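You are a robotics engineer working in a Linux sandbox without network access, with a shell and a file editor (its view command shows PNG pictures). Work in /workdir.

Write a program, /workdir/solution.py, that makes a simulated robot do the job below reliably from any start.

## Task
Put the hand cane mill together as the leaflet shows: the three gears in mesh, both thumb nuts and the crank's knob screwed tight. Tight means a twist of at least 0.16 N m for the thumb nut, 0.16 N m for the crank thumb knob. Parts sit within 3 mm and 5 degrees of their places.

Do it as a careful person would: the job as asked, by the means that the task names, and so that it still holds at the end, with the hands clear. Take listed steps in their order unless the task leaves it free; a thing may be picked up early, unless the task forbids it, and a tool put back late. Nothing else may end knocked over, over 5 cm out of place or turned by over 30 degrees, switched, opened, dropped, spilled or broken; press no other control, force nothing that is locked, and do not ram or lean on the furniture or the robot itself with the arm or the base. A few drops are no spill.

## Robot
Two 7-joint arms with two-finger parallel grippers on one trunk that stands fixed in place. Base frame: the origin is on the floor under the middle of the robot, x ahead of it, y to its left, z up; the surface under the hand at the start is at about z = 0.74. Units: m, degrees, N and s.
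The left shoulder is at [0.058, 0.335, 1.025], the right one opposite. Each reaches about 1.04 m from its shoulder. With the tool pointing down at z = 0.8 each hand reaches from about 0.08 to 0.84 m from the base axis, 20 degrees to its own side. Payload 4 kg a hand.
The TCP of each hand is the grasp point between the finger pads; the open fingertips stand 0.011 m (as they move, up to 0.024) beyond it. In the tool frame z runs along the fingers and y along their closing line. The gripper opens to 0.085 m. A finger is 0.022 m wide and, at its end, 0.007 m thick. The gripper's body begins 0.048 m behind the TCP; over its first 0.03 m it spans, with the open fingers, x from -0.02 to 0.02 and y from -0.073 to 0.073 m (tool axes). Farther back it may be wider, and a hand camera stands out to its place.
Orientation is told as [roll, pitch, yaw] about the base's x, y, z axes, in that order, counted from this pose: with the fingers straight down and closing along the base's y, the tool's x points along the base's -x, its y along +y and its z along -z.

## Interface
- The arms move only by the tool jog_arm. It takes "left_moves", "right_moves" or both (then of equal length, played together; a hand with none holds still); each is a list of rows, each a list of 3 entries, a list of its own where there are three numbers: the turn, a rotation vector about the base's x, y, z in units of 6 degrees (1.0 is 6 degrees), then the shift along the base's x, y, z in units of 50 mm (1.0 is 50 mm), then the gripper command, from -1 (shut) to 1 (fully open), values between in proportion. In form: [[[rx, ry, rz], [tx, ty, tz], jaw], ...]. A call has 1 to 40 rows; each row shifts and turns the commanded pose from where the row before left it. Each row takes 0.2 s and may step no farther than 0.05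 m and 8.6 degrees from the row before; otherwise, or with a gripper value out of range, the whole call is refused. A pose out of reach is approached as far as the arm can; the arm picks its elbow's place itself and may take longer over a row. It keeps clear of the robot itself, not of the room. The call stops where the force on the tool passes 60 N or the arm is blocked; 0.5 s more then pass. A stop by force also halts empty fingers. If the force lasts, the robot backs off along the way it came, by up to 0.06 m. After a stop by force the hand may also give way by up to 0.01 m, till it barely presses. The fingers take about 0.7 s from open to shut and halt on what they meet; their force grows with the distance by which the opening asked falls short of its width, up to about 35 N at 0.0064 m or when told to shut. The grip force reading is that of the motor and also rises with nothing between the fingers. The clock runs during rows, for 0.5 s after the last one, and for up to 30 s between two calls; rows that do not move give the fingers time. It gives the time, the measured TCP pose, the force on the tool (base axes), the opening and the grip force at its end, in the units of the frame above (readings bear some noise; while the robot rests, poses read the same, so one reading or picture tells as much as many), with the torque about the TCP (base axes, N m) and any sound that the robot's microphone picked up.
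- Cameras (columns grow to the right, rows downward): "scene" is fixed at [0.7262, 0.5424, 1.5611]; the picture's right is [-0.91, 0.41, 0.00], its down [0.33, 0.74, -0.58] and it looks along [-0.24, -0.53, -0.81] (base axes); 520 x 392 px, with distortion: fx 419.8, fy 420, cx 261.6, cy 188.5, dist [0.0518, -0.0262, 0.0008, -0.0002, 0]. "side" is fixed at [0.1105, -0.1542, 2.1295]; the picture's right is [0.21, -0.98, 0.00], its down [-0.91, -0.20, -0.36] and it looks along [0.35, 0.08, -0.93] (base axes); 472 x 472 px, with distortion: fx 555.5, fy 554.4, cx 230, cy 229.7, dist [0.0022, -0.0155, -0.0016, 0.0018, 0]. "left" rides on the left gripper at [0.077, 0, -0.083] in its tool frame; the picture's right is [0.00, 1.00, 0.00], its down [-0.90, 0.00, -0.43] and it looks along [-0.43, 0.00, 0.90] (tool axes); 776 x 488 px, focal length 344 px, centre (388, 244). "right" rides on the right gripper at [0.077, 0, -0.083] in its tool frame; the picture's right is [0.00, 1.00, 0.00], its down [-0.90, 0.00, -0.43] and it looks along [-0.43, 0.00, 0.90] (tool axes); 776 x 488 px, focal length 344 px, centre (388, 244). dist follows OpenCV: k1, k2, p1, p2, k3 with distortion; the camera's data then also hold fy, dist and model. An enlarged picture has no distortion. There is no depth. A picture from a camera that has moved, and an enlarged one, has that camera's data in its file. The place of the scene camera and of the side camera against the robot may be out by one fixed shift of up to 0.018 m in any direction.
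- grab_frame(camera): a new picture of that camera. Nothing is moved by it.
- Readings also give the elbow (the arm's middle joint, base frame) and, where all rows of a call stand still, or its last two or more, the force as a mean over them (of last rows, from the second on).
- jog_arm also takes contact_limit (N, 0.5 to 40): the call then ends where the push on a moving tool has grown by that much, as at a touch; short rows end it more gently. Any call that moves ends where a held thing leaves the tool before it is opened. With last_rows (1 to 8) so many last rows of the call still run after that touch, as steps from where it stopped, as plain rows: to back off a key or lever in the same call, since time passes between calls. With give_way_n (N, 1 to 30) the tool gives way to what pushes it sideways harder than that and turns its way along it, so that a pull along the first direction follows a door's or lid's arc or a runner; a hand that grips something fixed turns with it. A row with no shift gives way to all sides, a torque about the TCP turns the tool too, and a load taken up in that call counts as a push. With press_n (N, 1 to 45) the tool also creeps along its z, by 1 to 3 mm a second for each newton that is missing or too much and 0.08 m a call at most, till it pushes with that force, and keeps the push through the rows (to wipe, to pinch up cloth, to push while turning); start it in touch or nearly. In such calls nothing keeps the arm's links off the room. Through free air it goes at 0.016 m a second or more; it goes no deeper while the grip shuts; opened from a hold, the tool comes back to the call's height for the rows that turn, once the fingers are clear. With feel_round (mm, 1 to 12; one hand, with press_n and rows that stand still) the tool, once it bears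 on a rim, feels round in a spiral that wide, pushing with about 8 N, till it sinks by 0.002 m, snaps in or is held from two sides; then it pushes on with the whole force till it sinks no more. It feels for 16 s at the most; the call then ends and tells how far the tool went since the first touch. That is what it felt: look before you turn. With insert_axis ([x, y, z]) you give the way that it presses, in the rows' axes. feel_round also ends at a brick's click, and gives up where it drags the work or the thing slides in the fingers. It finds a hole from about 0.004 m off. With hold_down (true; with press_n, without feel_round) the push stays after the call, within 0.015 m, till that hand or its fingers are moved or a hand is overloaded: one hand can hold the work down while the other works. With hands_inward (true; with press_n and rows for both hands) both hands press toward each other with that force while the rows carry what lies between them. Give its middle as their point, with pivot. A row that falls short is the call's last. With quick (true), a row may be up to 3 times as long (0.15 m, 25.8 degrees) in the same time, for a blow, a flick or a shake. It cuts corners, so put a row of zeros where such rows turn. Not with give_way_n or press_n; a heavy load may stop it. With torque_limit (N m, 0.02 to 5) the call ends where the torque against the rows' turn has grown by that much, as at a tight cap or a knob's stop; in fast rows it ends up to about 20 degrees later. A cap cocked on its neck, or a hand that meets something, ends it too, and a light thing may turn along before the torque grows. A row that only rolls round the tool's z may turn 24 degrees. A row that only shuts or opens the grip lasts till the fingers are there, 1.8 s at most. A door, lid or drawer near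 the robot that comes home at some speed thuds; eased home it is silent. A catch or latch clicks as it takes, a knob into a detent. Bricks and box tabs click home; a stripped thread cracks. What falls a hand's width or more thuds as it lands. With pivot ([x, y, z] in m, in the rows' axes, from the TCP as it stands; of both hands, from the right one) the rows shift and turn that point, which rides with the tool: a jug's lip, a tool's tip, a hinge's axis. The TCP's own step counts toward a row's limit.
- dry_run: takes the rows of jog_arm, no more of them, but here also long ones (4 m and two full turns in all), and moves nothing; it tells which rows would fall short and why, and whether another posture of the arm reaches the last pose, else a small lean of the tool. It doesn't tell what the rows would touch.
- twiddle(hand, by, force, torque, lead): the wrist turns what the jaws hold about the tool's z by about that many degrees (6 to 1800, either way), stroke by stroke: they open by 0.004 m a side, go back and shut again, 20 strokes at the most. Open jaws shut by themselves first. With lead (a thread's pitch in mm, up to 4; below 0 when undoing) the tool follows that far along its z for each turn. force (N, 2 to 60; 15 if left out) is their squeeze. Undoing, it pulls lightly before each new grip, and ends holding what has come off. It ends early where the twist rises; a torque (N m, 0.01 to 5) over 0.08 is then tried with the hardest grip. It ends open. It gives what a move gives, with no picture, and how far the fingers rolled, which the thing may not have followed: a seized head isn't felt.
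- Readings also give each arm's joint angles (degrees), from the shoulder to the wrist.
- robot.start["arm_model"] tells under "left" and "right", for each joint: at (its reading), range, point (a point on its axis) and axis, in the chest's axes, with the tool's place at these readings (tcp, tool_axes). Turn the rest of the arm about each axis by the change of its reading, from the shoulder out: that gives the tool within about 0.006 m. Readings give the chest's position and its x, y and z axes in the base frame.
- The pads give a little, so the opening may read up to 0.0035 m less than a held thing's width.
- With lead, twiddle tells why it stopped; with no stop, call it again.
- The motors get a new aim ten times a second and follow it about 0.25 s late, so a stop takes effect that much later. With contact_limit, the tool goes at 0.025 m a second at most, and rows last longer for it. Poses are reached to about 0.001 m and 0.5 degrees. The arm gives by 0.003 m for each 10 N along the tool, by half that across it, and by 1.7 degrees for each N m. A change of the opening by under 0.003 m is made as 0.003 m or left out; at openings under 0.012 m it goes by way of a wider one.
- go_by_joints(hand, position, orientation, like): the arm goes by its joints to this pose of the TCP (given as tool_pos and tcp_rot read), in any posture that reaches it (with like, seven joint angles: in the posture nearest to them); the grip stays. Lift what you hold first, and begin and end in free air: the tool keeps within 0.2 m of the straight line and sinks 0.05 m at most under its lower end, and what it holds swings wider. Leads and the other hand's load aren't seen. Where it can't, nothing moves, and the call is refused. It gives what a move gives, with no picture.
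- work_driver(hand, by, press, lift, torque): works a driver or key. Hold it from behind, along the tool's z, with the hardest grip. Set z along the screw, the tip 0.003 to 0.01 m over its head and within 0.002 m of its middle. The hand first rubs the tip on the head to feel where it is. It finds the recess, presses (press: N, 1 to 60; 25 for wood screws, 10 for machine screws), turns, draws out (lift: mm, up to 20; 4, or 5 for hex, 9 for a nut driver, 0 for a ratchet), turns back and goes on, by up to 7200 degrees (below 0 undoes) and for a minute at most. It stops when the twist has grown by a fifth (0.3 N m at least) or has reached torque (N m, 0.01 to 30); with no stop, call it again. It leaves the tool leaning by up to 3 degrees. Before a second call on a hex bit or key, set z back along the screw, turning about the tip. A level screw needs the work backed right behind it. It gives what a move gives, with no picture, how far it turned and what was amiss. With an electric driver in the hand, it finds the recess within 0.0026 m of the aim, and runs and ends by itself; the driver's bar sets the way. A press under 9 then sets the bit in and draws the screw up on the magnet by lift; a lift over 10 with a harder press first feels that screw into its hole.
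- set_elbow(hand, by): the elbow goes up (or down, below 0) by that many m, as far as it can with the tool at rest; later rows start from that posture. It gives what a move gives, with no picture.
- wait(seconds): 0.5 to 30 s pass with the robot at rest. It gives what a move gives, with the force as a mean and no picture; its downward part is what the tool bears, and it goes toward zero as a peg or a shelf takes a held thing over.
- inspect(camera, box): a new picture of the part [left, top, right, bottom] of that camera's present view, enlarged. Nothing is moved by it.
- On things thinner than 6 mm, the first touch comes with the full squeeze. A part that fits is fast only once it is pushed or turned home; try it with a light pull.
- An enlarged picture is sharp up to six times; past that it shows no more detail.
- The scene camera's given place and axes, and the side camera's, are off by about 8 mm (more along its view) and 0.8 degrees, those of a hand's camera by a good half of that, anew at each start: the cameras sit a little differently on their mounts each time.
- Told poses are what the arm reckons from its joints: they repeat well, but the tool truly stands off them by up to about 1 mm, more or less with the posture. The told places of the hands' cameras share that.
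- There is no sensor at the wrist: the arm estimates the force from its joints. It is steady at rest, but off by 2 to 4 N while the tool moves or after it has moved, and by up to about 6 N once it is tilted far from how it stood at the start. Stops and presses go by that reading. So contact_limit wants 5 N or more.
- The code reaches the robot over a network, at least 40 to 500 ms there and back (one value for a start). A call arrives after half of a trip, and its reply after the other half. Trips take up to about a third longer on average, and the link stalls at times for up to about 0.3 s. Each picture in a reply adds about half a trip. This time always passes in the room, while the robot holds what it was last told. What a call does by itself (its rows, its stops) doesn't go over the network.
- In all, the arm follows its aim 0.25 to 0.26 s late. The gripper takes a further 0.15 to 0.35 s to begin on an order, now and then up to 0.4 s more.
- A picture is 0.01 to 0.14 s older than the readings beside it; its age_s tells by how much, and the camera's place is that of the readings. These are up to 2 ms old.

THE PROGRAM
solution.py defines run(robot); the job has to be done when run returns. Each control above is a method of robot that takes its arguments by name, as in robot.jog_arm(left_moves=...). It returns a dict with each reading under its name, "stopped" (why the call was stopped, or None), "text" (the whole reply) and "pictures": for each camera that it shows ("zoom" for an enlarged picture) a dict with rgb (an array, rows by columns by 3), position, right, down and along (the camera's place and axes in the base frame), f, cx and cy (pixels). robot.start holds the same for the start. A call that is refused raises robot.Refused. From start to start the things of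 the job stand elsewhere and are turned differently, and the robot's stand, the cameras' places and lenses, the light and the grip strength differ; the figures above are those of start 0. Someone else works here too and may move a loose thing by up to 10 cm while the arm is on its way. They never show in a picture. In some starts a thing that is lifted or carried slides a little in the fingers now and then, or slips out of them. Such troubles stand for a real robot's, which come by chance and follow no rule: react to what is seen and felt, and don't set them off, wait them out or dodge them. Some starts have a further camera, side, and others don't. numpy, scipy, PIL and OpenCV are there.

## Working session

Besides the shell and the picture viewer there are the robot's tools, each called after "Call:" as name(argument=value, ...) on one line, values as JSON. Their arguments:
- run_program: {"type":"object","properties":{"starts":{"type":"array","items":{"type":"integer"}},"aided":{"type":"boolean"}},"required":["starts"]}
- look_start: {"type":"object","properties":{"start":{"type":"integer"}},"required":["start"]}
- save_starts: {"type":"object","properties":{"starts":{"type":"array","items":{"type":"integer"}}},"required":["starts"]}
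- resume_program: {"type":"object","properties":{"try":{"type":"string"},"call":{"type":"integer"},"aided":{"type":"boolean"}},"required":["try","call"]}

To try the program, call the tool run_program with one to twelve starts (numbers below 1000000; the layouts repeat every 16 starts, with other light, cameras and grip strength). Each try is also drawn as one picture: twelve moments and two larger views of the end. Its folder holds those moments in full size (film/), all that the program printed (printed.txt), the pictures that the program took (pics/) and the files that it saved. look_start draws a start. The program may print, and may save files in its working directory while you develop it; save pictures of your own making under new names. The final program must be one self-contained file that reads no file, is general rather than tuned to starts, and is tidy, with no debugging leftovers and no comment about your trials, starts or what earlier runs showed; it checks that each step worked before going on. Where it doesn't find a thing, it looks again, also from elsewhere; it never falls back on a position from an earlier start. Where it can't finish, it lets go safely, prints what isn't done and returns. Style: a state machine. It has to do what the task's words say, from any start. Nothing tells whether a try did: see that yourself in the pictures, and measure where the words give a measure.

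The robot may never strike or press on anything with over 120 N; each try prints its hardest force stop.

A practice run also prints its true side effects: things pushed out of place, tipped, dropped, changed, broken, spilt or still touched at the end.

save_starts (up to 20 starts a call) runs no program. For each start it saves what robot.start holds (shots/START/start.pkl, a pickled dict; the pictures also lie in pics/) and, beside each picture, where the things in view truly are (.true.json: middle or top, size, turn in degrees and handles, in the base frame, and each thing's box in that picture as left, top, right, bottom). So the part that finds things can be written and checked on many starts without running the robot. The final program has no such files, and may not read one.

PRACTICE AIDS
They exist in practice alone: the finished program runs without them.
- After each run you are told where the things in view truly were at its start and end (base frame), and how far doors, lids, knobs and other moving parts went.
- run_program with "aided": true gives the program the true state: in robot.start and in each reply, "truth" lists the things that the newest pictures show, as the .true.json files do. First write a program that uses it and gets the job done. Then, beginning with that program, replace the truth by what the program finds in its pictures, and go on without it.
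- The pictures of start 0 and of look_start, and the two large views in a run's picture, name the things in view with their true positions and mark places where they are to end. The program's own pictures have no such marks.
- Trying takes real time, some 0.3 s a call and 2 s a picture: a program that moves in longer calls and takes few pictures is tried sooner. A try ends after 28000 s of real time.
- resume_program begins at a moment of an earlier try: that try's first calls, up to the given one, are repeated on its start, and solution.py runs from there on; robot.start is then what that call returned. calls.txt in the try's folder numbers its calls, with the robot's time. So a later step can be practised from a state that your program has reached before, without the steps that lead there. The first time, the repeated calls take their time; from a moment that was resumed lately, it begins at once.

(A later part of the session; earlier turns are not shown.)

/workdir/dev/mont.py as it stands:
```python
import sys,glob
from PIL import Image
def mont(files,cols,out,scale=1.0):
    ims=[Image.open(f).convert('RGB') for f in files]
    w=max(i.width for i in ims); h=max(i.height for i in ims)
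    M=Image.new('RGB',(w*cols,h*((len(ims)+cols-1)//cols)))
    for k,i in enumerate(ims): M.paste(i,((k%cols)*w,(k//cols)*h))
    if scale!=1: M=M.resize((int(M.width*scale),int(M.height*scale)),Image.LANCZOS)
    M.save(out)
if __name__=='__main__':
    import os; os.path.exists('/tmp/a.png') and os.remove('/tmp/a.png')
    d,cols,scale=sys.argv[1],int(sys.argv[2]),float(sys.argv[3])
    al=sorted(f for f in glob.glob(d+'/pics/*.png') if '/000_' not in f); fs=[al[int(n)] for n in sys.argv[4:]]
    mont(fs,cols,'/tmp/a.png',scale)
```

```bash
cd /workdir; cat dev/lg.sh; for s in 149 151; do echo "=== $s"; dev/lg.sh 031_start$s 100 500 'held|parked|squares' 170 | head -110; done
```

```text
#!/bin/bash
# lg.sh RUN FROM TO [exclude-regex] [width]
awk -v a=${2:-0} -v b=${3:-99999} '$1+0>=a && $1+0<=b' /workdir/runs/$1/log.txt | grep -Ev "${4:-zzzz}" | cut -c1-${5:-230} | sed -E 's/^([0-9]+) [0-9]+s/\1/'
=== 149
100 refit 0.87 [-0.45 0.21 -0.26] [0.29 -0.13 0.36]
103 shut 6.00 [29.40] [-0.52 -0.01 0.01] [1.20 1.20 -2.20]
105 == CARRY cane guide cpu 115
105 placing 2.41 0.00
109 == AIM cane guide cpu 116
110 mill 0.71 [-0.67 0.34 -0.95]
112 == INSERT cane guide cpu 116
112 FORCED ASKEW 2
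114    height 9.88
114 == RELEASE cane guide cpu 116
116 == CHECK cane guide cpu 116
117 sitting 0.48 356 [0.76 -0.08 0.24] yaw -38.14 higher 0.51 [0.67 -1.16 12.51]
124 sitting 0.10 731 [-0.14 -0.07 0.34] yaw -45.17 higher 0.14 [-0.35 -0.49 9.04]
124 TROUBLE the cane guide is not in its place
124 == RECOVER cane guide cpu 117
126 == SEEK cane guide cpu 117
138   search cane guide lying [0.11 0.10 0.00 0.00 0.00 0.00 0.00 0.00] cpu 119
138   search cane guide leaning [0.11 0.10 0.00 0.00 0.00 0.00 0.00 0.00 0.00 0.00] cpu 120
138   search cane guide tumbled [0.43 0.43 0.42 0.42 0.41 0.39 0.11 0.10 0.07 0.02] cpu 129
138 found cane guide 0.43 [647.29 -121.84 801.68] tilt 42.36
138 == CHOOSE  cpu 129
138 plan cane guide left cost 678.03 width 32 42 lean 52.31 at [647.29 -121.84 801.68] tilt 42.36
138 == EXAMINE cane guide cpu 142
149    identify c 0.70 406 t42 | c 0.11 -71 t55 | c 0.05 -119 t121 | c 0.03 -126 t0 | c 0.02 -141 t0 | c 0.01 -157 t80 | c 0.00 -177 t116
149 examined cane guide 0.70 [-0.55 -0.93 0.82] tilt 41.71
149 plan cane guide left cost 575.68 width 32 37 lean 61.31 at [646.73 -122.76 802.50] tilt 41.71
149 == TAKE cane guide cpu 156
153 refit 0.76 [0.63 1.96 -0.42] [0.11 0.04 2.56]
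156 shut 32.00 [30.70] [-0.03 0.48 -0.14] [2.30 -0.20 2.30]
157 == RECOVER cane guide cpu 156
161 == SEEK cane guide cpu 156
175   search cane guide lying [0.02 0.00 0.00 0.00 0.00 0.00 0.00 0.00] cpu 158
175   search cane guide leaning [0.03 0.03 0.02 0.02 0.01 0.00 0.00 0.00 0.00 0.00] cpu 159
175   search cane guide tumbled [0.47 0.46 0.45 0.44 0.20 0.08 0.07 0.06 0.04 0.03] cpu 166
175 found cane guide 0.47 [596.05 -119.67 803.10] tilt 151.44
175 == CHOOSE  cpu 166
175 plan cane guide right cost 86.68 width 6 16 lean 1.66 at [596.05 -119.67 803.10] tilt 151.44
175 == EXAMINE cane guide cpu 172
184    identify c 0.58 288 t31 | c 0.58 287 t31 | c 0.51 241 t149 | c 0.51 241 t149 | c 0.08 -61 t38 | c 0.05 -129 t58 | c 0.00 -164 t83
184 examined cane guide 0.58 [0.86 -0.01 0.39] tilt 31.15
184 plan cane guide right cost 19.61 width 6 16 lean 16.15 at [596.90 -119.68 803.48] tilt 31.15
184 == TAKE cane guide cpu 174
188 refit 0.83 [-0.11 -0.12 -0.06] [-0.07 -0.02 -0.38]
191 shut 6.50 [30.10] [-0.13 -2.03 -0.29] [1.20 2.10 -0.30]
193 == CARRY cane guide cpu 174
193 placing 8.91 0.00
196 == AIM cane guide cpu 175
197 mill 0.02 [-0.04 0.12 0.01]
199 == INSERT cane guide cpu 175
201 down left -1.60 xy [0.64 -0.09] force [-1.70 -0.80 -0.70]
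201 == RELEASE cane guide cpu 175
203 == CHECK cane guide cpu 175
204 sitting 0.00 232 [0.00 0.00 0.00] yaw -40.68 higher 0.00 [0.00 0.00 3.00]
211 sitting 0.01 727 [-0.28 -0.02 -0.00] yaw -49.11 higher 0.01 [-0.28 -0.02 3.00]
211 TROUBLE the cane guide is not in its place
211 == RECOVER cane guide cpu 176
213 == SEEK cane guide cpu 176
225   search cane guide lying [0.05 0.01 0.00 0.00 0.00 0.00 0.00 0.00] cpu 178
225   search cane guide leaning [0.05 0.01 0.00 0.00 0.00 0.00 0.00 0.00 0.00 0.00] cpu 179
225   search cane guide tumbled [0.17 0.05 0.04 0.01 0.00 0.00 0.00 0.00 0.00 0.00] cpu 187
259 unfolded right [-33.40 21.90 -16.60 83.10 6.40 76.10 -3.70]
279   search cane guide lying [0.01 0.01 0.00 0.00 0.00 0.00 0.00 0.00] cpu 195
279   search cane guide leaning [0.03 0.01 0.01 0.01 0.00 0.00 0.00 0.00 0.00 0.00] cpu 198
296   search cane guide lying [0.06 0.06 0.00 0.00 0.00 0.00 0.00 0.00] cpu 203
296   search cane guide leaning [0.06 0.06 0.02 0.01 0.01 0.00 0.00 0.00 0.00 0.00] cpu 205
296   search cane guide tumbled [0.06 0.06 0.02 0.02 0.01 0.01 0.00 0.00 0.00 0.00] cpu 219
296 == CHOOSE  cpu 220
296 == SEEK cane guide cpu 220
353   search cane guide lying [0.03 0.00 0.00 0.00 0.00 0.00 0.00 0.00] cpu 226
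353   search cane guide leaning [0.05 0.04 0.03 0.03 0.00 0.00 0.00 0.00 0.00 0.00] cpu 229
353   search cane guide tumbled [0.05 0.04 0.03 0.03 0.03 0.01 0.01 0.00 0.00 0.00] cpu 265
369   search cane guide lying [0.06 0.06 0.00 0.00 0.00 0.00 0.00 0.00] cpu 269
369   search cane guide leaning [0.06 0.06 0.03 0.02 0.02 0.01 0.01 0.00 0.00 0.00] cpu 271
369   search cane guide tumbled [0.06 0.06 0.03 0.02 0.02 0.02 0.01 0.01 0.00 0.00] cpu 283
369 == CHOOSE  cpu 284
369 == SEEK cane guide cpu 284
376 unfolded right [-34.20 21.90 -17.70 83.40 6.70 75.70 -4.10]
423   search cane guide lying [0.00 0.00 0.00 0.00 0.00 0.00 0.00 0.00] cpu 290
423   search cane guide leaning [0.00 0.00 0.00 0.00 0.00 0.00 0.00 0.00 0.00 0.00] cpu 294
423   search cane guide tumbled [0.00 0.00 0.00 0.00 0.00 0.00 0.00 0.00 0.00 0.00] cpu 330
440   search cane guide lying [0.07 0.07 0.01 0.01 0.00 0.00 0.00 0.00] cpu 333
440   search cane guide leaning [0.07 0.07 0.03 0.02 0.02 0.01 0.01 0.01 0.00 0.00] cpu 335
440   search cane guide tumbled [0.07 0.07 0.03 0.02 0.02 0.01 0.01 0.01 0.00 0.00] cpu 344
440 == CHOOSE  cpu 345
440 == FINISH cane guide cpu 345
=== 151
101 refit 0.88 [0.85 0.13 -0.49] [0.26 -0.02 -0.20]
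104 shut 6.10 [36.00] [0.03 0.35 0.22] [0.70 -0.30 0.50]
106 == CARRY cane guide cpu 102
106 placing 2.00 0.00
109 == AIM cane guide cpu 103
110 mill 0.72 [-0.79 0.10 -0.64]
112 == INSERT cane guide cpu 103
112 FORCED ASKEW 1
114    height 20.12
114 == RELEASE cane guide cpu 103
116 == CHECK cane guide cpu 103
117 sitting 0.18 157 [-0.05 -0.07 -0.02] yaw -42.19 higher 0.19 [-0.08 -0.06 3.01]
124 sitting 0.08 720 [-0.69 0.19 -0.02] yaw -42.41 higher 0.10 [-0.86 -0.02 11.01]
124 TROUBLE the cane guide is not in its place
124 == RECOVER cane guide cpu 104
126 == SEEK cane guide cpu 104
138   search cane guide lying [0.13 0.09 0.01 0.00 0.00 0.00 0.00 0.00] cpu 106
138   search cane guide leaning [0.13 0.09 0.06 0.04 0.02 0.02 0.01 0.01 0.00 0.00] cpu 107
138   search cane guide tumbled [0.58 0.55 0.55 0.35 0.25 0.15 0.13 0.12 0.09 0.08] cpu 115
138 found cane guide 0.58 [647.45 -221.23 801.63] tilt 43.08
138 == CHOOSE  cpu 115
138 plan cane guide left cost 663.39 width 32 37 lean 60.91 at [647.45 -221.23 801.63] tilt 43.08
138 == EXAMINE cane guide cpu 130
149    identify c 0.69 398 t42 | c 0.07 -83 t6 | c 0.05 -98 t7 | c 0.02 -135 t76 | c 0.01 -158 t105 | c 0.00 -108 t89 | c 0.00 -103 t91
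149 examined cane guide 0.69 [-0.82 -0.62 0.71] tilt 42.29
149 plan cane guide left cost 575.92 width 32 37 lean 61.09 at [646.63 -221.84 802.34] tilt 42.29
149 == TAKE cane guide cpu 147
153 refit 0.80 [0.44 1.14 0.14] [0.12 0.05 1.66]
156 shut 32.00 [36.90] [-0.35 -0.46 -0.39] [-1.10 -1.80 1.90]
157 == RECOVER cane guide cpu 147
161 == SEEK cane guide cpu 147
175   search cane guide lying [0.13 0.04 0.00 0.00 0.00 0.00 0.00 0.00] cpu 149
175   search cane guide leaning [0.13 0.04 0.02 0.01 0.01 0.00 0.00 0.00 0.00 0.00] cpu 150
175   search cane guide tumbled [0.47 0.47 0.39 0.21 0.13 0.12 0.10 0.07 0.06 0.04] cpu 156
175 found cane guide 0.47 [593.61 -225.03 803.48] tilt 30.36
175 == CHOOSE  cpu 157
175 plan cane guide right cost 18.74 width 6 16 lean 15.38 at [593.61 -225.03 803.48] tilt 30.36
175 == EXAMINE cane guide cpu 157
184    identify c 0.59 317 t32 | c 0.06 -120 t121 | c 0.03 -161 t62 | c 0.01 -177 t76 | c 0.00 -153 t7 | c 0.00 -159 t10 | c 0.00 -170 t88
184 examined cane guide 0.59 [0.56 -0.16 0.48] tilt 32.46
184 plan cane guide right cost 19.92 width 6 16 lean 17.55 at [594.17 -225.19 803.96] tilt 32.46
184 == TAKE cane guide cpu 158
188 refit 0.78 [-0.84 0.90 -1.63] [0.38 0.13 -0.22]
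191 shut 6.10 [35.60] [0.20 0.02 0.67] [0.40 1.20 0.70]
193 == CARRY cane guide cpu 159
193 placing 8.67 0.00
196 == AIM cane guide cpu 159
197 mill 0.10 [-1.46 -0.87 0.05]
199 == INSERT cane guide cpu 159
201 down left -1.52 xy [-0.16 0.06] force [1.00 0.10 0.30]
201 == RELEASE cane guide cpu 159
203 == CHECK cane guide cpu 159
204 sitting 0.41 385 [-1.22 -1.31 0.14] yaw -41.19 higher 0.39 [-1.25 -1.36 3.08]
211 sitting 0.11 714 [-0.48 0.65 -2.04] yaw -41.99 higher 0.17 [-0.95 -0.48 4.89]
211 TROUBLE the cane guide is not in its place
211 == RECOVER cane guide cpu 160
213 == SEEK cane guide cpu 160
225   search cane guide lying [0.06 0.05 0.05 0.00 0.00 0.00 0.00 0.00] cpu 162
225   search cane guide leaning [0.12 0.07 0.06 0.05 0.05 0.05 0.04 0.04 0.00 0.00] cpu 163
225   search cane guide tumbled [0.18 0.12 0.12 0.12 0.12 0.07 0.07 0.07 0.07 0.06] cpu 168
259 unfolded right [-33.70 21.90 -17.10 83.30 6.60 75.90 -4.00]
279   search cane guide lying [0.09 0.05 0.03 0.00 0.00 0.00 0.00 0.00] cpu 175
279   search cane guide leaning [0.09 0.05 0.04 0.03 0.00 0.00 0.00 0.00 0.00 0.00] cpu 179
296   search cane guide lying [0.06 0.05 0.04 0.02 0.01 0.01 0.01 0.00] cpu 183
296   search cane guide leaning [0.09 0.08 0.08 0.06 0.06 0.05 0.04 0.04 0.02 0.02] cpu 185
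296   search cane guide tumbled [0.09 0.09 0.08 0.08 0.08 0.08 0.07 0.06 0.06 0.05] cpu 195
296 == CHOOSE  cpu 196
296 == SEEK cane guide cpu 196
349   search cane guide lying [0.06 0.04 0.01 0.00 0.00 0.00 0.00 0.00] cpu 202
349   search cane guide leaning [0.06 0.04 0.01 0.01 0.00 0.00 0.00 0.00 0.00 0.00] cpu 204
349   search cane guide tumbled [0.06 0.04 0.04 0.04 0.01 0.01 0.00 0.00 0.00 0.00] cpu 229
352 unfolded right [-34.80 21.90 -18.60 83.50 7.10 75.60 -4.50]
369   search cane guide lying [0.05 0.05 0.04 0.03 0.02 0.01 0.00 0.00] cpu 233
369   search cane guide leaning [0.09 0.08 0.07 0.06 0.05 0.05 0.04 0.03 0.03 0.02] cpu 234
369   search cane guide tumbled [0.09 0.09 0.08 0.08 0.08 0.07 0.06 0.06 0.06 0.05] cpu 244
369 == CHOOSE  cpu 245
369 == SEEK cane guide cpu 245
420   search cane guide lying [0.08 0.05 0.03 0.00 0.00 0.00 0.00 0.00] cpu 251
420   search cane guide leaning [0.08 0.05 0.03 0.00 0.00 0.00 0.00 0.00 0.00 0.00] cpu 253
420   search cane guide tumbled [0.08 0.08 0.07 0.05 0.03 0.00 0.00 0.00 0.00 0.00] cpu 275
437   search cane guide lying [0.05 0.04 0.04 0.02 0.02 0.00 0.00 0.00] cpu 280
437   search cane guide leaning [0.05 0.04 0.04 0.04 0.03 0.03 0.02 0.02 0.01 0.01] cpu 282
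437   search cane guide tumbled [0.07 0.06 0.06 0.05 0.04 0.04 0.04 0.04 0.03 0.03] cpu 292
437 == CHOOSE  cpu 293
437 == FINISH cane guide cpu 293
```

```bash
cd /workdir && ls runs/031_start149/o*.jpg | xargs -n1 basename | tr '\n' ' '; cat dev/ov.py; python3 dev/ov.py 031_start149 4 0.5 'o0124*' 'o0149*' 'o0153*' 'o0184*' 'o0188*' 'o0197*' 'o0204*' 'o0211*'
```

```text
o0096_exam0.jpg o0096_exam1.jpg o0100_take.jpg o0105_hold.jpg o0109_hold.jpg o0110_mill.jpg o0112_hold.jpg o0117_check.jpg o0124_check.jpg o0149_exam0.jpg o0149_exam1.jpg o0153_take.jpg o0184_exam0.jpg o0184_exam1.jpg o0188_take.jpg o0193_hold.jpg o0196_hold.jpg o0197_mill.jpg o0199_hold.jpg o0204_check.jpg o0211_check.jpg import sys,glob,os
from mont import mont
# usage: ov.py run cols scale pattern...
run,cols,scale=sys.argv[1],int(sys.argv[2]),float(sys.argv[3]); fs=[]
for p in sys.argv[4:]:
    r=run
    if ':' in p: r,p=p.split(':')
    fs+=sorted(glob.glob(f'/workdir/runs/{r}/o*{p}*.jpg'))
os.path.exists('/tmp/a.png') and os.remove('/tmp/a.png')
print(len(fs)); mont(fs,cols,'/tmp/a.png',scale)
0Traceback (most recent call last):
  File "/workdir/dev/ov.py", line 10, in <module>
    print(len(fs)); mont(fs,cols,'/tmp/a.png',scale)
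                    ~~~~^^^^^^^^^^^^^^^^^^^^^^^^^^^^
  File "/workdir/dev/mont.py", line 5, in mont
    w=max(i.width for i in ims); h=max(i.height for i in ims)
ValueError: max() iterable argument is empty
```

View /workdir/runs/031_start149/film.png

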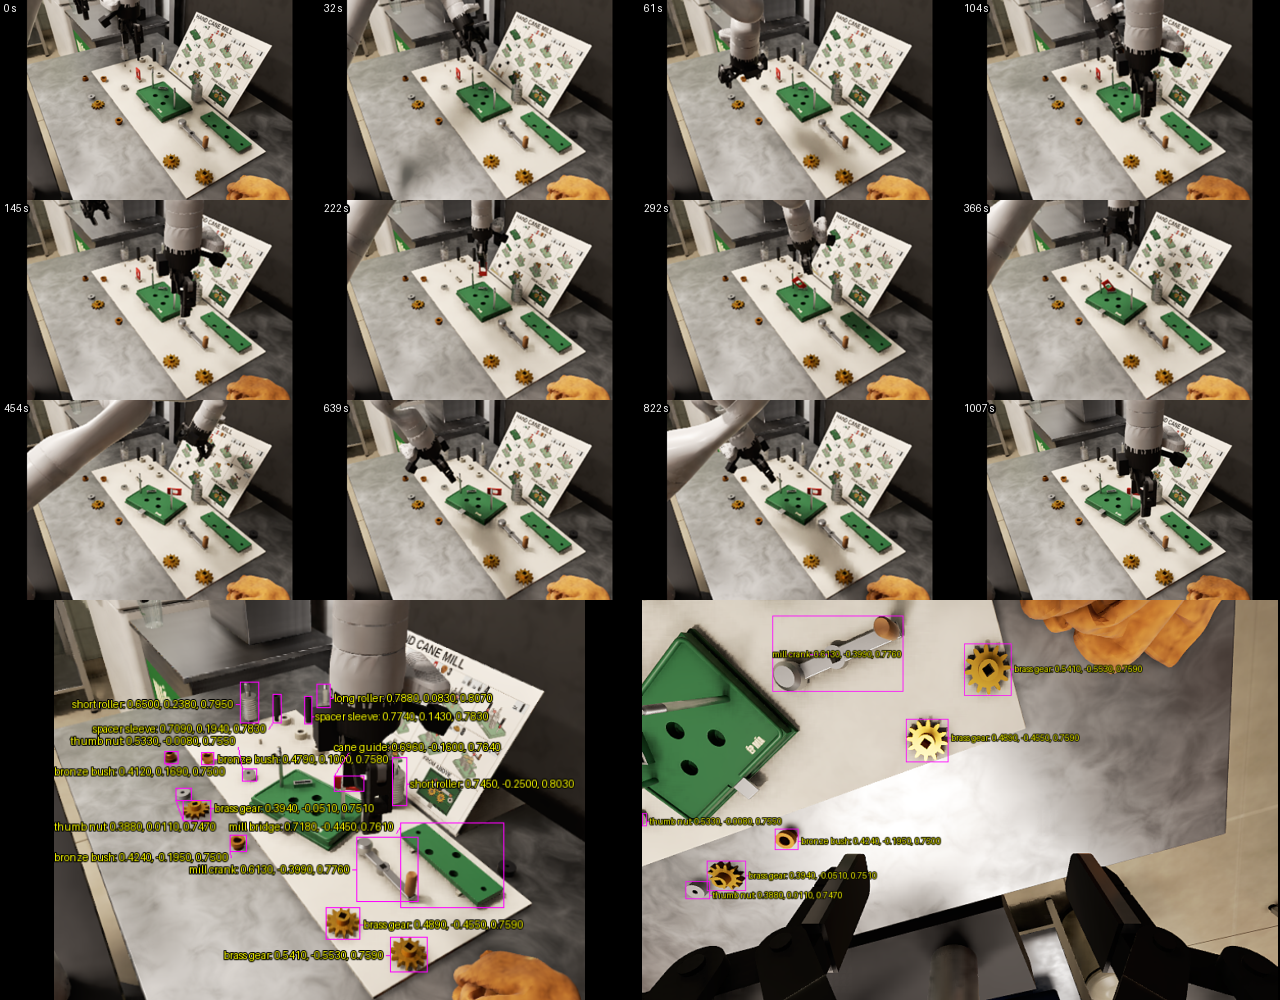

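```bash
cd /workdir; dev/lg.sh 031_start147 95 260 'parked|squares|search' 250 | head -60; echo; dev/lg.sh 031_start144 100 460 'held|parked|squares|search|==' 190 | head -90
```

```text
98 refit 0.90 [0.18 0.27 -0.92] [0.30 -0.00 -0.56]
101 shut 6.00 [40.30] [-0.15 -0.30 -0.19] [1.70 2.10 0.50]
103    held 11 ratings [0.19 0.15 0.14 0.22 0.21 0.20 0.20 0.19 0.19 0.17 0.28 0.28 0.27 0.26] best 0.51 260 [6.70 -0.11 -5.84] [0.45 1.49 -0.94]
103 == CARRY cane guide cpu 112
103 placing 3.47 0.00
107    held 10 ratings [0.39 0.32 0.33 0.12 0.13 0.11 0.11 0.11 0.12 0.12 0.63 0.31 0.27 0.38] best 0.85 115 [-12.64 -0.17 20.27] [-0.19 -20.82 0.60]
107 TROUBLE the cane guide has shifted in the fingers
107 == RECOVER cane guide cpu 112
110 == CARRY cane guide cpu 112
110 placing inf 0
110 == PASS cane guide cpu 112
110 == SET_DOWN cane guide cpu 112
112    stopped jog_arm stopped in row 23 (right hand): the held thing left the tool; the commanded pose is now the measured one
112    SOUND heard thud
112 TROUBLE the right arm was stopped: stopped in row 23 (right hand): the held thing left the tool; the commanded pose is now the measured one
112 == RECOVER cane guide cpu 113
116 == SEEK cane guide cpu 113
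128 found cane guide 0.50 [528.90 -143.08 761.47] tilt 90.17
128 == CHOOSE  cpu 126
128 TROUBLE no grip is found for the cane guide
128 == RECOVER cane guide cpu 131
130 == SEEK cane guide cpu 131
195 unfolded right [-33.90 21.90 -17.50 83.30 6.90 75.90 -3.90]
212 found cane guide 0.36 [529.58 -144.18 761.15] tilt 89.96
212 == CHOOSE  cpu 171
212 TROUBLE no grip is found for the cane guide
212 == RECOVER cane guide cpu 175
214 == SEEK cane guide cpu 175

102 shut 6.00 [36.60] [0.21 -0.19 -0.14] [-0.70 0.70 -0.30]
104 placing 16.05 1.00
123 found cane guide 0.57 [638.24 58.58 756.76] tilt 100.82
123 plan cane guide left cost 85.21 width 32 42 lean 10.85 at [638.24 58.58 756.76] tilt 100.82
132    identify c 0.65 352 t102 | c 0.60 330 t101 | c 0.43 186 t75 | c 0.35 121 t68 | c 0.22 15 t77 | c 0.21 7 t115 | c 0.17 -20 t80
132 examined cane guide 0.65 [-0.70 -1.60 0.73] tilt 102.17
132 plan cane guide left cost 84.36 width 32 42 lean 12.17 at [637.54 56.98 757.50] tilt 102.17
136 refit 0.72 [-0.67 -0.54 0.66] [-3.66 -0.03 -0.85]
139 shut 32.00 [37.50] [0.32 -0.12 0.34] [0.70 -2.20 0.20]
141 placing inf 0
141 meeting 13.24 6 [527.98 -74.52 828.07] [-0.00 -0.87 -0.50] [0.07 0.50 -0.86]
148 refit 0.93 [-0.24 1.22 -0.41] [0.51 0.40 0.24]
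151 shut 6.00 [36.70] [-0.04 -0.21 -0.32] [-0.70 -0.80 -0.70]
156 unfolded left [-34.20 21.90 -17.70 83.40 6.80 75.80 -4.00]
157 placing 4.62 0.00
174 found cane guide 0.61 [503.47 -92.26 749.56] tilt 83.39
174 plan cane guide left cost 81.60 width 32 42 lean 14.68 at [503.47 -92.26 749.56] tilt 83.39
185    identify c 0.59 369 t84 | c 0.29 80 t90 | c 0.27 66 t98 | c 0.23 33 t78 | c 0.23 24 t80 | c 0.17 -26 t95 | c 0.15 -43 t85
185 examined cane guide 0.59 [-0.39 -0.94 -0.03] tilt 84.49
185 plan cane guide left cost 81.28 width 32 42 lean 13.96 at [503.08 -93.20 749.53] tilt 84.49
189 refit 0.65 [-0.22 -0.64 0.56] [-1.79 -3.49 -1.00]
192 shut 32.00 [37.90] [-0.67 0.37 0.24] [2.00 -1.70 1.60]
194 placing inf 0
194 meeting 12.79 6 [528.09 31.93 827.49] [0.00 -0.97 -0.26] [0.07 0.27 -0.96]
202 refit 0.89 [-0.57 2.25 -3.49] [-0.22 -1.40 0.08]
205 shut 6.00 [36.70] [0.53 -0.08 -0.15] [-0.90 0.30 -0.80]
210 placing 5.46 0.00
214 mill 0.65 [0.28 0.11 1.27]
216 FORCED ASKEW 3
218    height 6.15
221 sitting 0.00 232 [0.00 0.00 0.00] yaw -40.89 higher 0.00 [0.00 0.00 3.00]
228 sitting 0.00 725 [0.00 0.00 0.00] yaw -40.89 higher 0.00 [0.00 0.00 3.00]
228 TROUBLE the cane guide is not in its place
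242 found cane guide 0.54 [778.51 -68.97 755.16] tilt 78.55
242 TROUBLE no grip is found for the cane guide
256 found cane guide 0.47 [778.06 -68.98 757.17] tilt 82.81
256 plan cane guide right cost 631.89 width 62 72 lean 23.04 at [778.06 -68.98 757.17] tilt 82.81
265    identify c 0.70 427 t79 | c 0.69 425 t79 | c 0.59 334 t83 | c 0.46 219 t92 | c 0.41 171 t105 | c 0.36 128 t111 | c 0.24 28 t74
265 examined cane guide 0.70 [-0.09 0.10 -1.39] tilt 79.09
265 plan cane guide right cost 764.84 width 62 72 lean 22.55 at [777.97 -68.87 755.78] tilt 79.09
269 refit 0.79 [0.14 -0.17 -0.04] [-0.06 0.08 0.10]
272 shut 0.00 [30.70] [2.53 1.70 -4.31] [0.20 1.60 2.70]
272 TROUBLE the cane guide is not between the fingers
276 plan cane guide right cost 814.43 width 62 72 lean 22.45 at [778.07 -69.06 755.73] tilt 79.11
285    identify c 0.17 -21 t169 | c 0.17 -21 t9 | c 0.14 -43 t90 | c 0.10 -68 t90 | c 0.09 -77 t96 | c 0.07 -96 t55 | c 0.07 -98 t63
285 examined cane guide 0.17 [1.94 6.95 24.85] tilt 169.45
285 TROUBLE the cane guide is not where it was
299 found cane guide 0.66 [774.68 -40.09 751.07] tilt 90.08
299 plan cane guide right cost 630.18 width 62 72 lean 12.26 at [774.68 -40.09 751.07] tilt 90.08
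308    identify c 0.71 464 t89 | c 0.71 461 t89 | c 0.71 461 t89 | c 0.57 350 t96 | c 0.46 237 t90 | c 0.37 151 t90 | c 0.36 140 t118
308 examined cane guide 0.71 [-0.25 -0.05 -0.90] tilt 89.36
308 plan cane guide right cost 659.62 width 62 72 lean 9.47 at [774.43 -40.14 750.18] tilt 89.36
312 refit 0.64 [-0.70 -0.06 -0.52] [-1.13 3.48 -0.10]
315 shut 0.00 [19.70] [0.43 3.74 -11.66] [-0.30 1.10 0.50]
315 TROUBLE the cane guide is not between the fingers
319 plan cane guide right cost 680.61 width 62 72 lean 15.80 at [773.79 -40.18 749.64] tilt 89.39
328    identify c 0.45 206 t120 | c 0.41 179 t60 | c 0.41 157 t81 | c 0.38 141 t82 | c 0.38 118 t102 | c 0.32 97 t117 | c 0.27 53 t90
328 examined cane guide 0.45 [6.26 -4.07 17.12] tilt 119.85
328 plan cane guide left cost 152.00 width 32 42 lean 30.01 at [780.05 -44.25 766.76] tilt 119.85
334 refit 0.50 [1.39 -0.76 -0.05] [-1.14 3.15 -0.68]
337 shut 0.00 [30.50] [-2.15 1.95 -0.24] [1.00 -1.70 -0.10]
337 TROUBLE the cane guide is not between the fingers
341 plan long roller left cost 27.63 width 10 20 lean 22.07 at [729.80 84.08 815.25] tilt 0.07
350    identify s 0.43 252 t0 | s 0.43 251 t0 | l 0.37 197 t0 | l 0.37 197 t0 | l 0.25 56 t5 | s 0.24 39 t4 | s 0.23 26 t5
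350 examined short roller 0.43 [0.83 -1.12 -12.44] tilt 0.24
350 TROUBLE the short roller was taken for another roller
352 plan short roller left cost 27.56 width 10 20 lean 22.22 at [730.63 82.97 802.81] tilt 0.24
361    identify s 0.56 392 t0 | s 0.56 390 t0 | l 0.47 310 t0 | l 0.47 309 t0 | s 0.12 -88 t0 | l 0.10 -112 t0 | l 0.10 -95 t90
361 examined short roller 0.56 [0.25 -0.20 1.26] tilt 0.32
361 plan short roller left cost 27.54 width 10 20 lean 22.31 at [730.88 82.77 804.06] tilt 0.32
365 refit 0.65 [-0.42 -0.85 -0.33] [-0.05 0.03 0.25]
368 shut 9.70 [37.70] [0.37 0.02 -0.96] [0.50 -1.40 0.30]
375 plan cane guide left cost 103.85 width 32 42 lean 45.32 at [780.89 -45.20 766.72] tilt 119.81
384    identify c 0.56 324 t90 | c 0.55 318 t90 | c 0.32 104 t100 | c 0.30 90 t90 | c 0.24 36 t83 | c 0.19 -12 t101 | c 0.10 -93 t121
384 examined cane guide 0.56 [-0.39 -4.26 -14.97] tilt 90.03
384 plan cane guide right cost 630.30 width 62 72 lean 19.44 at [780.50 -49.46 751.75] tilt 90.03
387 unfolded left [-34.40 21.80 -18.00 83.50 6.90 75.60 -4.00]
391 refit 0.69 [-0.74 2.19 -0.72] [-2.55 7.58 0.11]
394 shut 62.10 [37.70] [-0.28 -0.04 -0.80] [-1.40 0.40 0.90]
396 placing inf 0
401 plan cane guide left cost 77.18 width 32 42 lean 0.31 at [408.52 50.78 742.20] tilt 89.73
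412    identify c 0.70 404 t90 | c 0.70 404 t90 | c 0.70 404 t90 | c 0.32 97 t83 | c 0.30 83 t104 | c 0.17 -21 t81 | c 0.15 -43 t101
412 examined cane guide 0.70 [-0.04 -0.61 0.13] tilt 89.79
412 plan cane guide left cost 75.77 width 32 42 lean 0.23 at [408.48 50.17 742.33] tilt 89.79
416 refit 0.66 [0.18 -0.07 0.38] [-0.11 0.15 -0.14]
419 shut 32.00 [38.40] [0.04 -0.42 0.09] [0.30 -1.30 0.60]
421 placing inf 0
421 meeting 7.02 6 [527.85 34.90 842.12] [-0.00 -0.87 -0.50] [0.07 0.50 -0.87]
428 refit 0.92 [2.16 0.41 1.39] [0.48 -1.10 -0.22]
431 shut 6.00 [36.30] [-0.58 0.02 0.58] [-0.30 0.00 0.30]
```

```bash
cd /workdir && python3 dev/ov.py 031_start147 4 0.55 0098_take 0103_hold 0107_hold 031_start149:0105_hold 031_start149:0109_hold 031_start149:0112_hold 031_start153:hold; grep -h "held" runs/031_start1{45,49,51,53,58}/log.txt runs/031_start88/log.txt | cut -c1-220
```

```text
15
101 183s    held 0 ratings [0.43 0.33 0.15 0.13 0.15 0.10 0.10 0.07 0.06 0.05 0.39 0.39 0.19 0.08] best 0.68 262 [-0.24 0.20 -0.15] [1.19 0.09 -1.72]
104 189s    held 0 ratings [0.37 0.34 0.29 0.17 0.27 0.10 0.11 0.11 -0.02 0.02 0.31 0.25 0.09 0.05] best 0.69 265 [-0.24 0.40 0.19] [-0.18 0.03 -0.16]
107 191s    held 0 ratings [0.32 0.25 0.24 0.25 0.11 0.09 0.08 0.08 0.07 -0.03 0.26 0.26 0.21 0.04] best 0.68 266 [-0.01 0.11 -0.08] [-0.30 -0.02 0.16]
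153 284s    held 13 ratings [0.39 0.54 0.09 0.06 0.07 0.05 0.01 0.01 -0.02 -0.03 0.43 0.45 0.47 0.55] best 0.78 133 [0.65 -0.35 1.20] [-0.79 2.40 1.56]
157 302s    held 0 ratings [0.39 0.03 0.03 0.01 -0.01 -0.01 -0.03 -0.03 -0.03 -0.04 0.31 0.24 0.29 0.25] best 0.81 132 [-0.08 -0.07 -0.09] [0.01 -0.04 0.02]
169 324s    held 0 ratings [0.06 0.01 0.01 -0.03 -0.02 -0.04 -0.05 -0.05 -0.06 -0.06 -0.01 -0.01 -0.01 -0.07] best 0.51 130 [-0.33 0.15 1.21] [0.69 0.63 -1.36]
173 335s    held 0 ratings [0.28 0.23 0.22 0.22 0.10 0.09 0.08 0.08 0.06 0.05 0.15 0.07 0.08 0.26] best 0.55 266 [-0.10 0.52 0.14] [-0.38 -0.12 0.30]
176 337s    held 0 ratings [0.46 0.43 0.32 0.31 0.13 0.13 0.12 0.15 0.14 0.13 0.16 0.39 0.24 0.39] best 0.79 128 [1.35 -0.02 -0.09] [0.21 1.05 -0.62]
190 386s    held 0 ratings [0.37 0.26 0.25 0.23 0.11 0.09 0.09 0.08 0.07 0.06 0.16 0.12 0.03 0.28] best 0.77 130 [2.17 -0.04 -1.01] [-0.03 1.15 -0.17]
193 388s    held 0 ratings [0.43 0.32 0.31 0.14 0.14 0.12 0.11 0.01 -0.00 -0.02 0.34 0.10 0.28 0.10] best 0.78 130 [0.01 0.14 -0.29] [0.04 -0.02 0.07]
196 396s    text jog_arm left joints allow a turn about the tool's z of: [170.0, -190.0] | the left tool went since the first touch: [-0.0029, -0.0012, -0.01] | stopped in row 5 (left hand): it sank and bears again, or i
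105 212s    held 0 ratings [0.63 0.25 0.25 0.13 0.12 0.09 0.09 0.07 0.06 0.04 0.29 0.56 0.56 0.31] best 0.83 254 [-1.91 -0.18 0.48] [-0.08 -0.83 0.42]
109 223s    held 0 ratings [0.69 0.65 0.36 0.16 0.15 0.11 0.10 0.10 0.08 0.09 0.61 0.61 0.35 0.45] best 0.85 312 [0.22 -0.26 0.19] [-0.04 0.03 0.25]
112 226s    held 0 ratings [0.67 0.63 0.35 0.17 0.13 0.11 0.12 0.11 0.12 0.13 0.58 0.58 0.58 0.42] best 0.77 312 [-0.14 0.19 0.28] [-0.02 0.07 -0.24]
157 338s    stopped jog_arm stopped in row 10 (left hand): the held thing left the tool; the commanded pose is now the measured one
157 338s TROUBLE the left arm was stopped: stopped in row 10 (left hand): the held thing left the tool; the commanded pose is now the measured one
193 411s    held 0 ratings [0.68 0.64 0.37 0.38 0.38 0.38 0.34 0.34 0.19 0.13 0.61 0.60 0.52 0.29] best 0.79 331 [-1.76 0.13 1.27] [-0.37 -0.53 0.47]
196 416s    held 0 ratings [0.78 0.74 0.18 0.18 0.14 0.12 0.11 0.10 0.08 0.10 0.69 0.69 0.54 0.52] best 0.89 249 [-0.81 -0.18 0.70] [0.22 -0.44 0.48]
199 419s    held 0 ratings [0.78 0.41 0.18 0.22 0.19 0.18 0.11 0.11 0.10 0.09 0.70 0.70 0.53 0.53] best 0.86 330 [0.02 0.15 -0.17] [-0.12 -0.03 -0.53]
106 187s    held 0 ratings [0.77 0.48 0.32 0.32 0.15 0.15 0.11 0.11 0.09 0.07 0.69 0.69 0.43 0.44] best 0.81 257 [-0.99 -0.42 0.38] [0.36 -0.37 0.62]
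109 196s    held 0 ratings [0.84 0.81 0.39 0.18 0.16 0.15 0.14 0.13 0.11 0.09 0.76 0.75 0.54 0.19] best 0.87 253 [-0.56 -0.10 0.08] [-0.27 -0.19 0.10]
112 198s    held 0 ratings [0.79 0.59 0.36 0.19 0.15 0.15 0.15 0.15 0.12 0.12 0.71 0.71 0.71 0.50] best 0.83 253 [0.10 -0.03 -0.15] [0.11 -0.01 0.09]
157 306s    stopped jog_arm stopped in row 11 (left hand): the held thing left the tool; the commanded pose is now the measured one
157 306s TROUBLE the left arm was stopped: stopped in row 11 (left hand): the held thing left the tool; the commanded pose is now the measured one
193 366s    held 0 ratings [0.79 0.76 0.61 0.42 0.43 0.43 0.43 0.42 0.31 0.31 0.71 0.71 0.35 0.71] best 0.84 255 [-0.97 0.16 1.17] [-0.16 -0.54 0.32]
196 371s    held 0 ratings [0.77 0.41 0.18 0.18 0.14 0.12 0.11 0.09 0.08 0.06 0.66 0.69 0.52 0.66] best 0.82 251 [0.32 -0.47 -0.27] [0.27 -0.03 0.70]
199 373s    held 0 ratings [0.80 0.45 0.22 0.16 0.14 0.12 0.10 0.09 0.08 0.06 0.72 0.72 0.57 0.57] best 0.83 251 [-0.67 0.17 0.41] [-0.20 -0.13 -0.07]
106 234s    held 0 ratings [0.66 0.43 0.43 0.18 0.22 0.24 0.16 0.03 0.12 0.10 0.49 0.50 0.56 0.51] best 0.78 217 [-0.36 -0.49 0.26] [0.49 -0.27 0.89]
109 240s    held 0 ratings [0.65 0.63 0.45 0.36 0.36 0.06 0.07 0.13 0.09 0.08 0.45 0.59 0.45 0.45] best 0.70 328 [-0.37 0.84 -0.08] [0.67 -0.09 -2.86]
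112 244s    held 0 ratings [0.81 0.62 0.51 0.35 0.29 0.28 0.12 0.19 0.14 0.11 0.68 0.59 0.59 0.49] best 0.83 170 [0.06 -0.08 -0.15] [-0.08 0.00 0.30]
159 340s    held 13 ratings [0.42 0.33 0.32 0.36 0.29 0.27 0.25 0.09 -0.02 -0.06 0.28 0.28 0.27 0.44] best 0.70 371 [-1.76 0.16 0.31] [-0.50 2.44 0.16]
163 352s    held 0 ratings [0.41 0.32 0.17 0.09 0.09 0.03 0.06 -0.00 -0.01 -0.02 0.24 0.24 0.24 0.33] best 0.65 393 [0.30 -0.14 0.29] [0.09 0.07 -0.11]
175 379s    held 0 ratings [0.45 0.20 0.05 0.07 0.08 0.03 0.02 -0.02 0.06 0.05 0.04 0.06 0.06 0.36] best 0.86 216 [-0.31 0.55 0.25] [-0.52 -0.21 0.96]
178 386s    held 3 ratings [0.48 0.59 0.59 0.59 0.34 0.33 0.22 0.22 0.26 0.23 0.54 0.54 0.54 0.47] best 0.73 230 [-0.07 -0.24 3.88] [0.35 0.97 0.32]
183 393s    held 0 ratings [0.66 0.63 0.21 0.23 0.23 0.22 0.13 0.11 0.10 0.08 0.56 0.38 0.57 0.48] best 0.77 239 [-0.08 0.40 -0.04] [-0.22 -0.04 -0.39]
186 396s    held 0 ratings [0.75 0.70 0.25 0.23 0.23 0.20 0.13 0.13 0.16 0.02 0.37 0.41 0.66 0.25] best 0.84 232 [0.08 -0.02 -0.17] [-0.09 -0.04 -0.12]
113 223s    held 0 ratings [0.73 0.58 0.58 0.24 0.25 0.19 0.19 0.08 0.08 0.03 0.65 0.49 0.23 0.65] best 0.85 187 [-0.06 -0.16 0.14] [0.32 0.29 0.45]
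117 234s    held 0 ratings [0.13 0.03 0.02 -0.02 -0.02 -0.02 -0.01 -0.02 -0.05 -0.03 0.04 -0.08 -0.08 0.05] best 0.81 188 [0.20 -0.12 0.15] [-0.17 0.23 1.12]
130 260s    held 0 ratings [0.17 0.04 0.02 0.02 0.00 -0.02 -0.02 -0.04 -0.04 -0.05 0.09 0.13 0.10 0.06] best 0.76 254 [-0.03 -0.12 -1.32] [0.15 -0.32 -1.00]
133 267s    held 0 ratings [0.80 0.43 0.40 0.39 0.16 0.15 0.15 0.15 0.11 0.13 0.72 0.72 0.52 0.62] best 0.87 318 [0.58 0.04 -1.07] [0.04 -0.34 -0.89]
136 269s    held 0 ratings [0.78 0.44 0.44 0.20 0.21 0.25 0.18 0.16 0.18 0.18 0.70 0.28 0.27 0.34] best 0.82 321 [0.32 0.19 -0.09] [-0.35 0.10 0.39]
180 344s    held 0 ratings [0.60 0.57 0.57 0.25 0.25 0.06 0.06 0.05 -0.00 -0.06 0.52 0.52 0.52 0.50] best 0.73 370 [-0.14 -0.14 1.03] [-3.31 0.35 0.05]
183 349s    held 0 ratings [0.50 0.48 0.48 0.36 0.19 0.10 -0.01 -0.01 -0.01 -0.03 0.42 0.43 0.42 0.27] best 0.77 371 [0.04 0.22 0.28] [-0.20 0.07 -0.07]
195 371s    held 0 ratings [0.18 0.10 0.10 0.09 0.09 0.01 0.01 -0.00 -0.01 -0.01 0.05 0.10 0.05 0.05] best 0.79 202 [0.85 -0.39 -0.08] [0.26 0.86 -0.02]
198 377s    held 0 ratings [0.79 0.55 0.58 0.32 0.31 0.27 0.21 0.10 0.06 0.01 0.56 0.56 0.71 0.71] best 0.83 191 [0.32 -0.23 0.21] [0.19 0.23 0.20]
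201 379s    held 0 ratings [0.81 0.58 0.63 0.36 0.36 0.37 0.15 0.10 0.05 0.05 0.57 0.72 0.57 0.28] best 0.83 190 [-0.07 -0.09 -0.14] [-0.05 -0.14 0.22]
105 207s    held 0 ratings [0.60 0.17 0.18 0.22 0.14 0.14 0.11 0.10 0.10 0.08 0.27 0.26 0.49 0.37] best 0.80 295 [-1.35 -0.07 0.74] [0.01 -0.50 0.31]
108 216s    held 0 ratings [0.72 0.40 0.18 0.18 0.17 0.15 0.14 0.12 0.10 0.09 0.47 0.64 0.46 0.31] best 0.83 300 [-0.26 0.16 -0.08] [-0.10 -0.18 0.03]
111 219s    held 0 ratings [0.68 0.40 0.39 0.18 0.16 0.16 0.13 0.11 0.10 0.08 0.55 0.59 0.59 0.56] best 0.79 300 [-0.08 -0.19 0.10] [0.11 0.03 -0.10]
```

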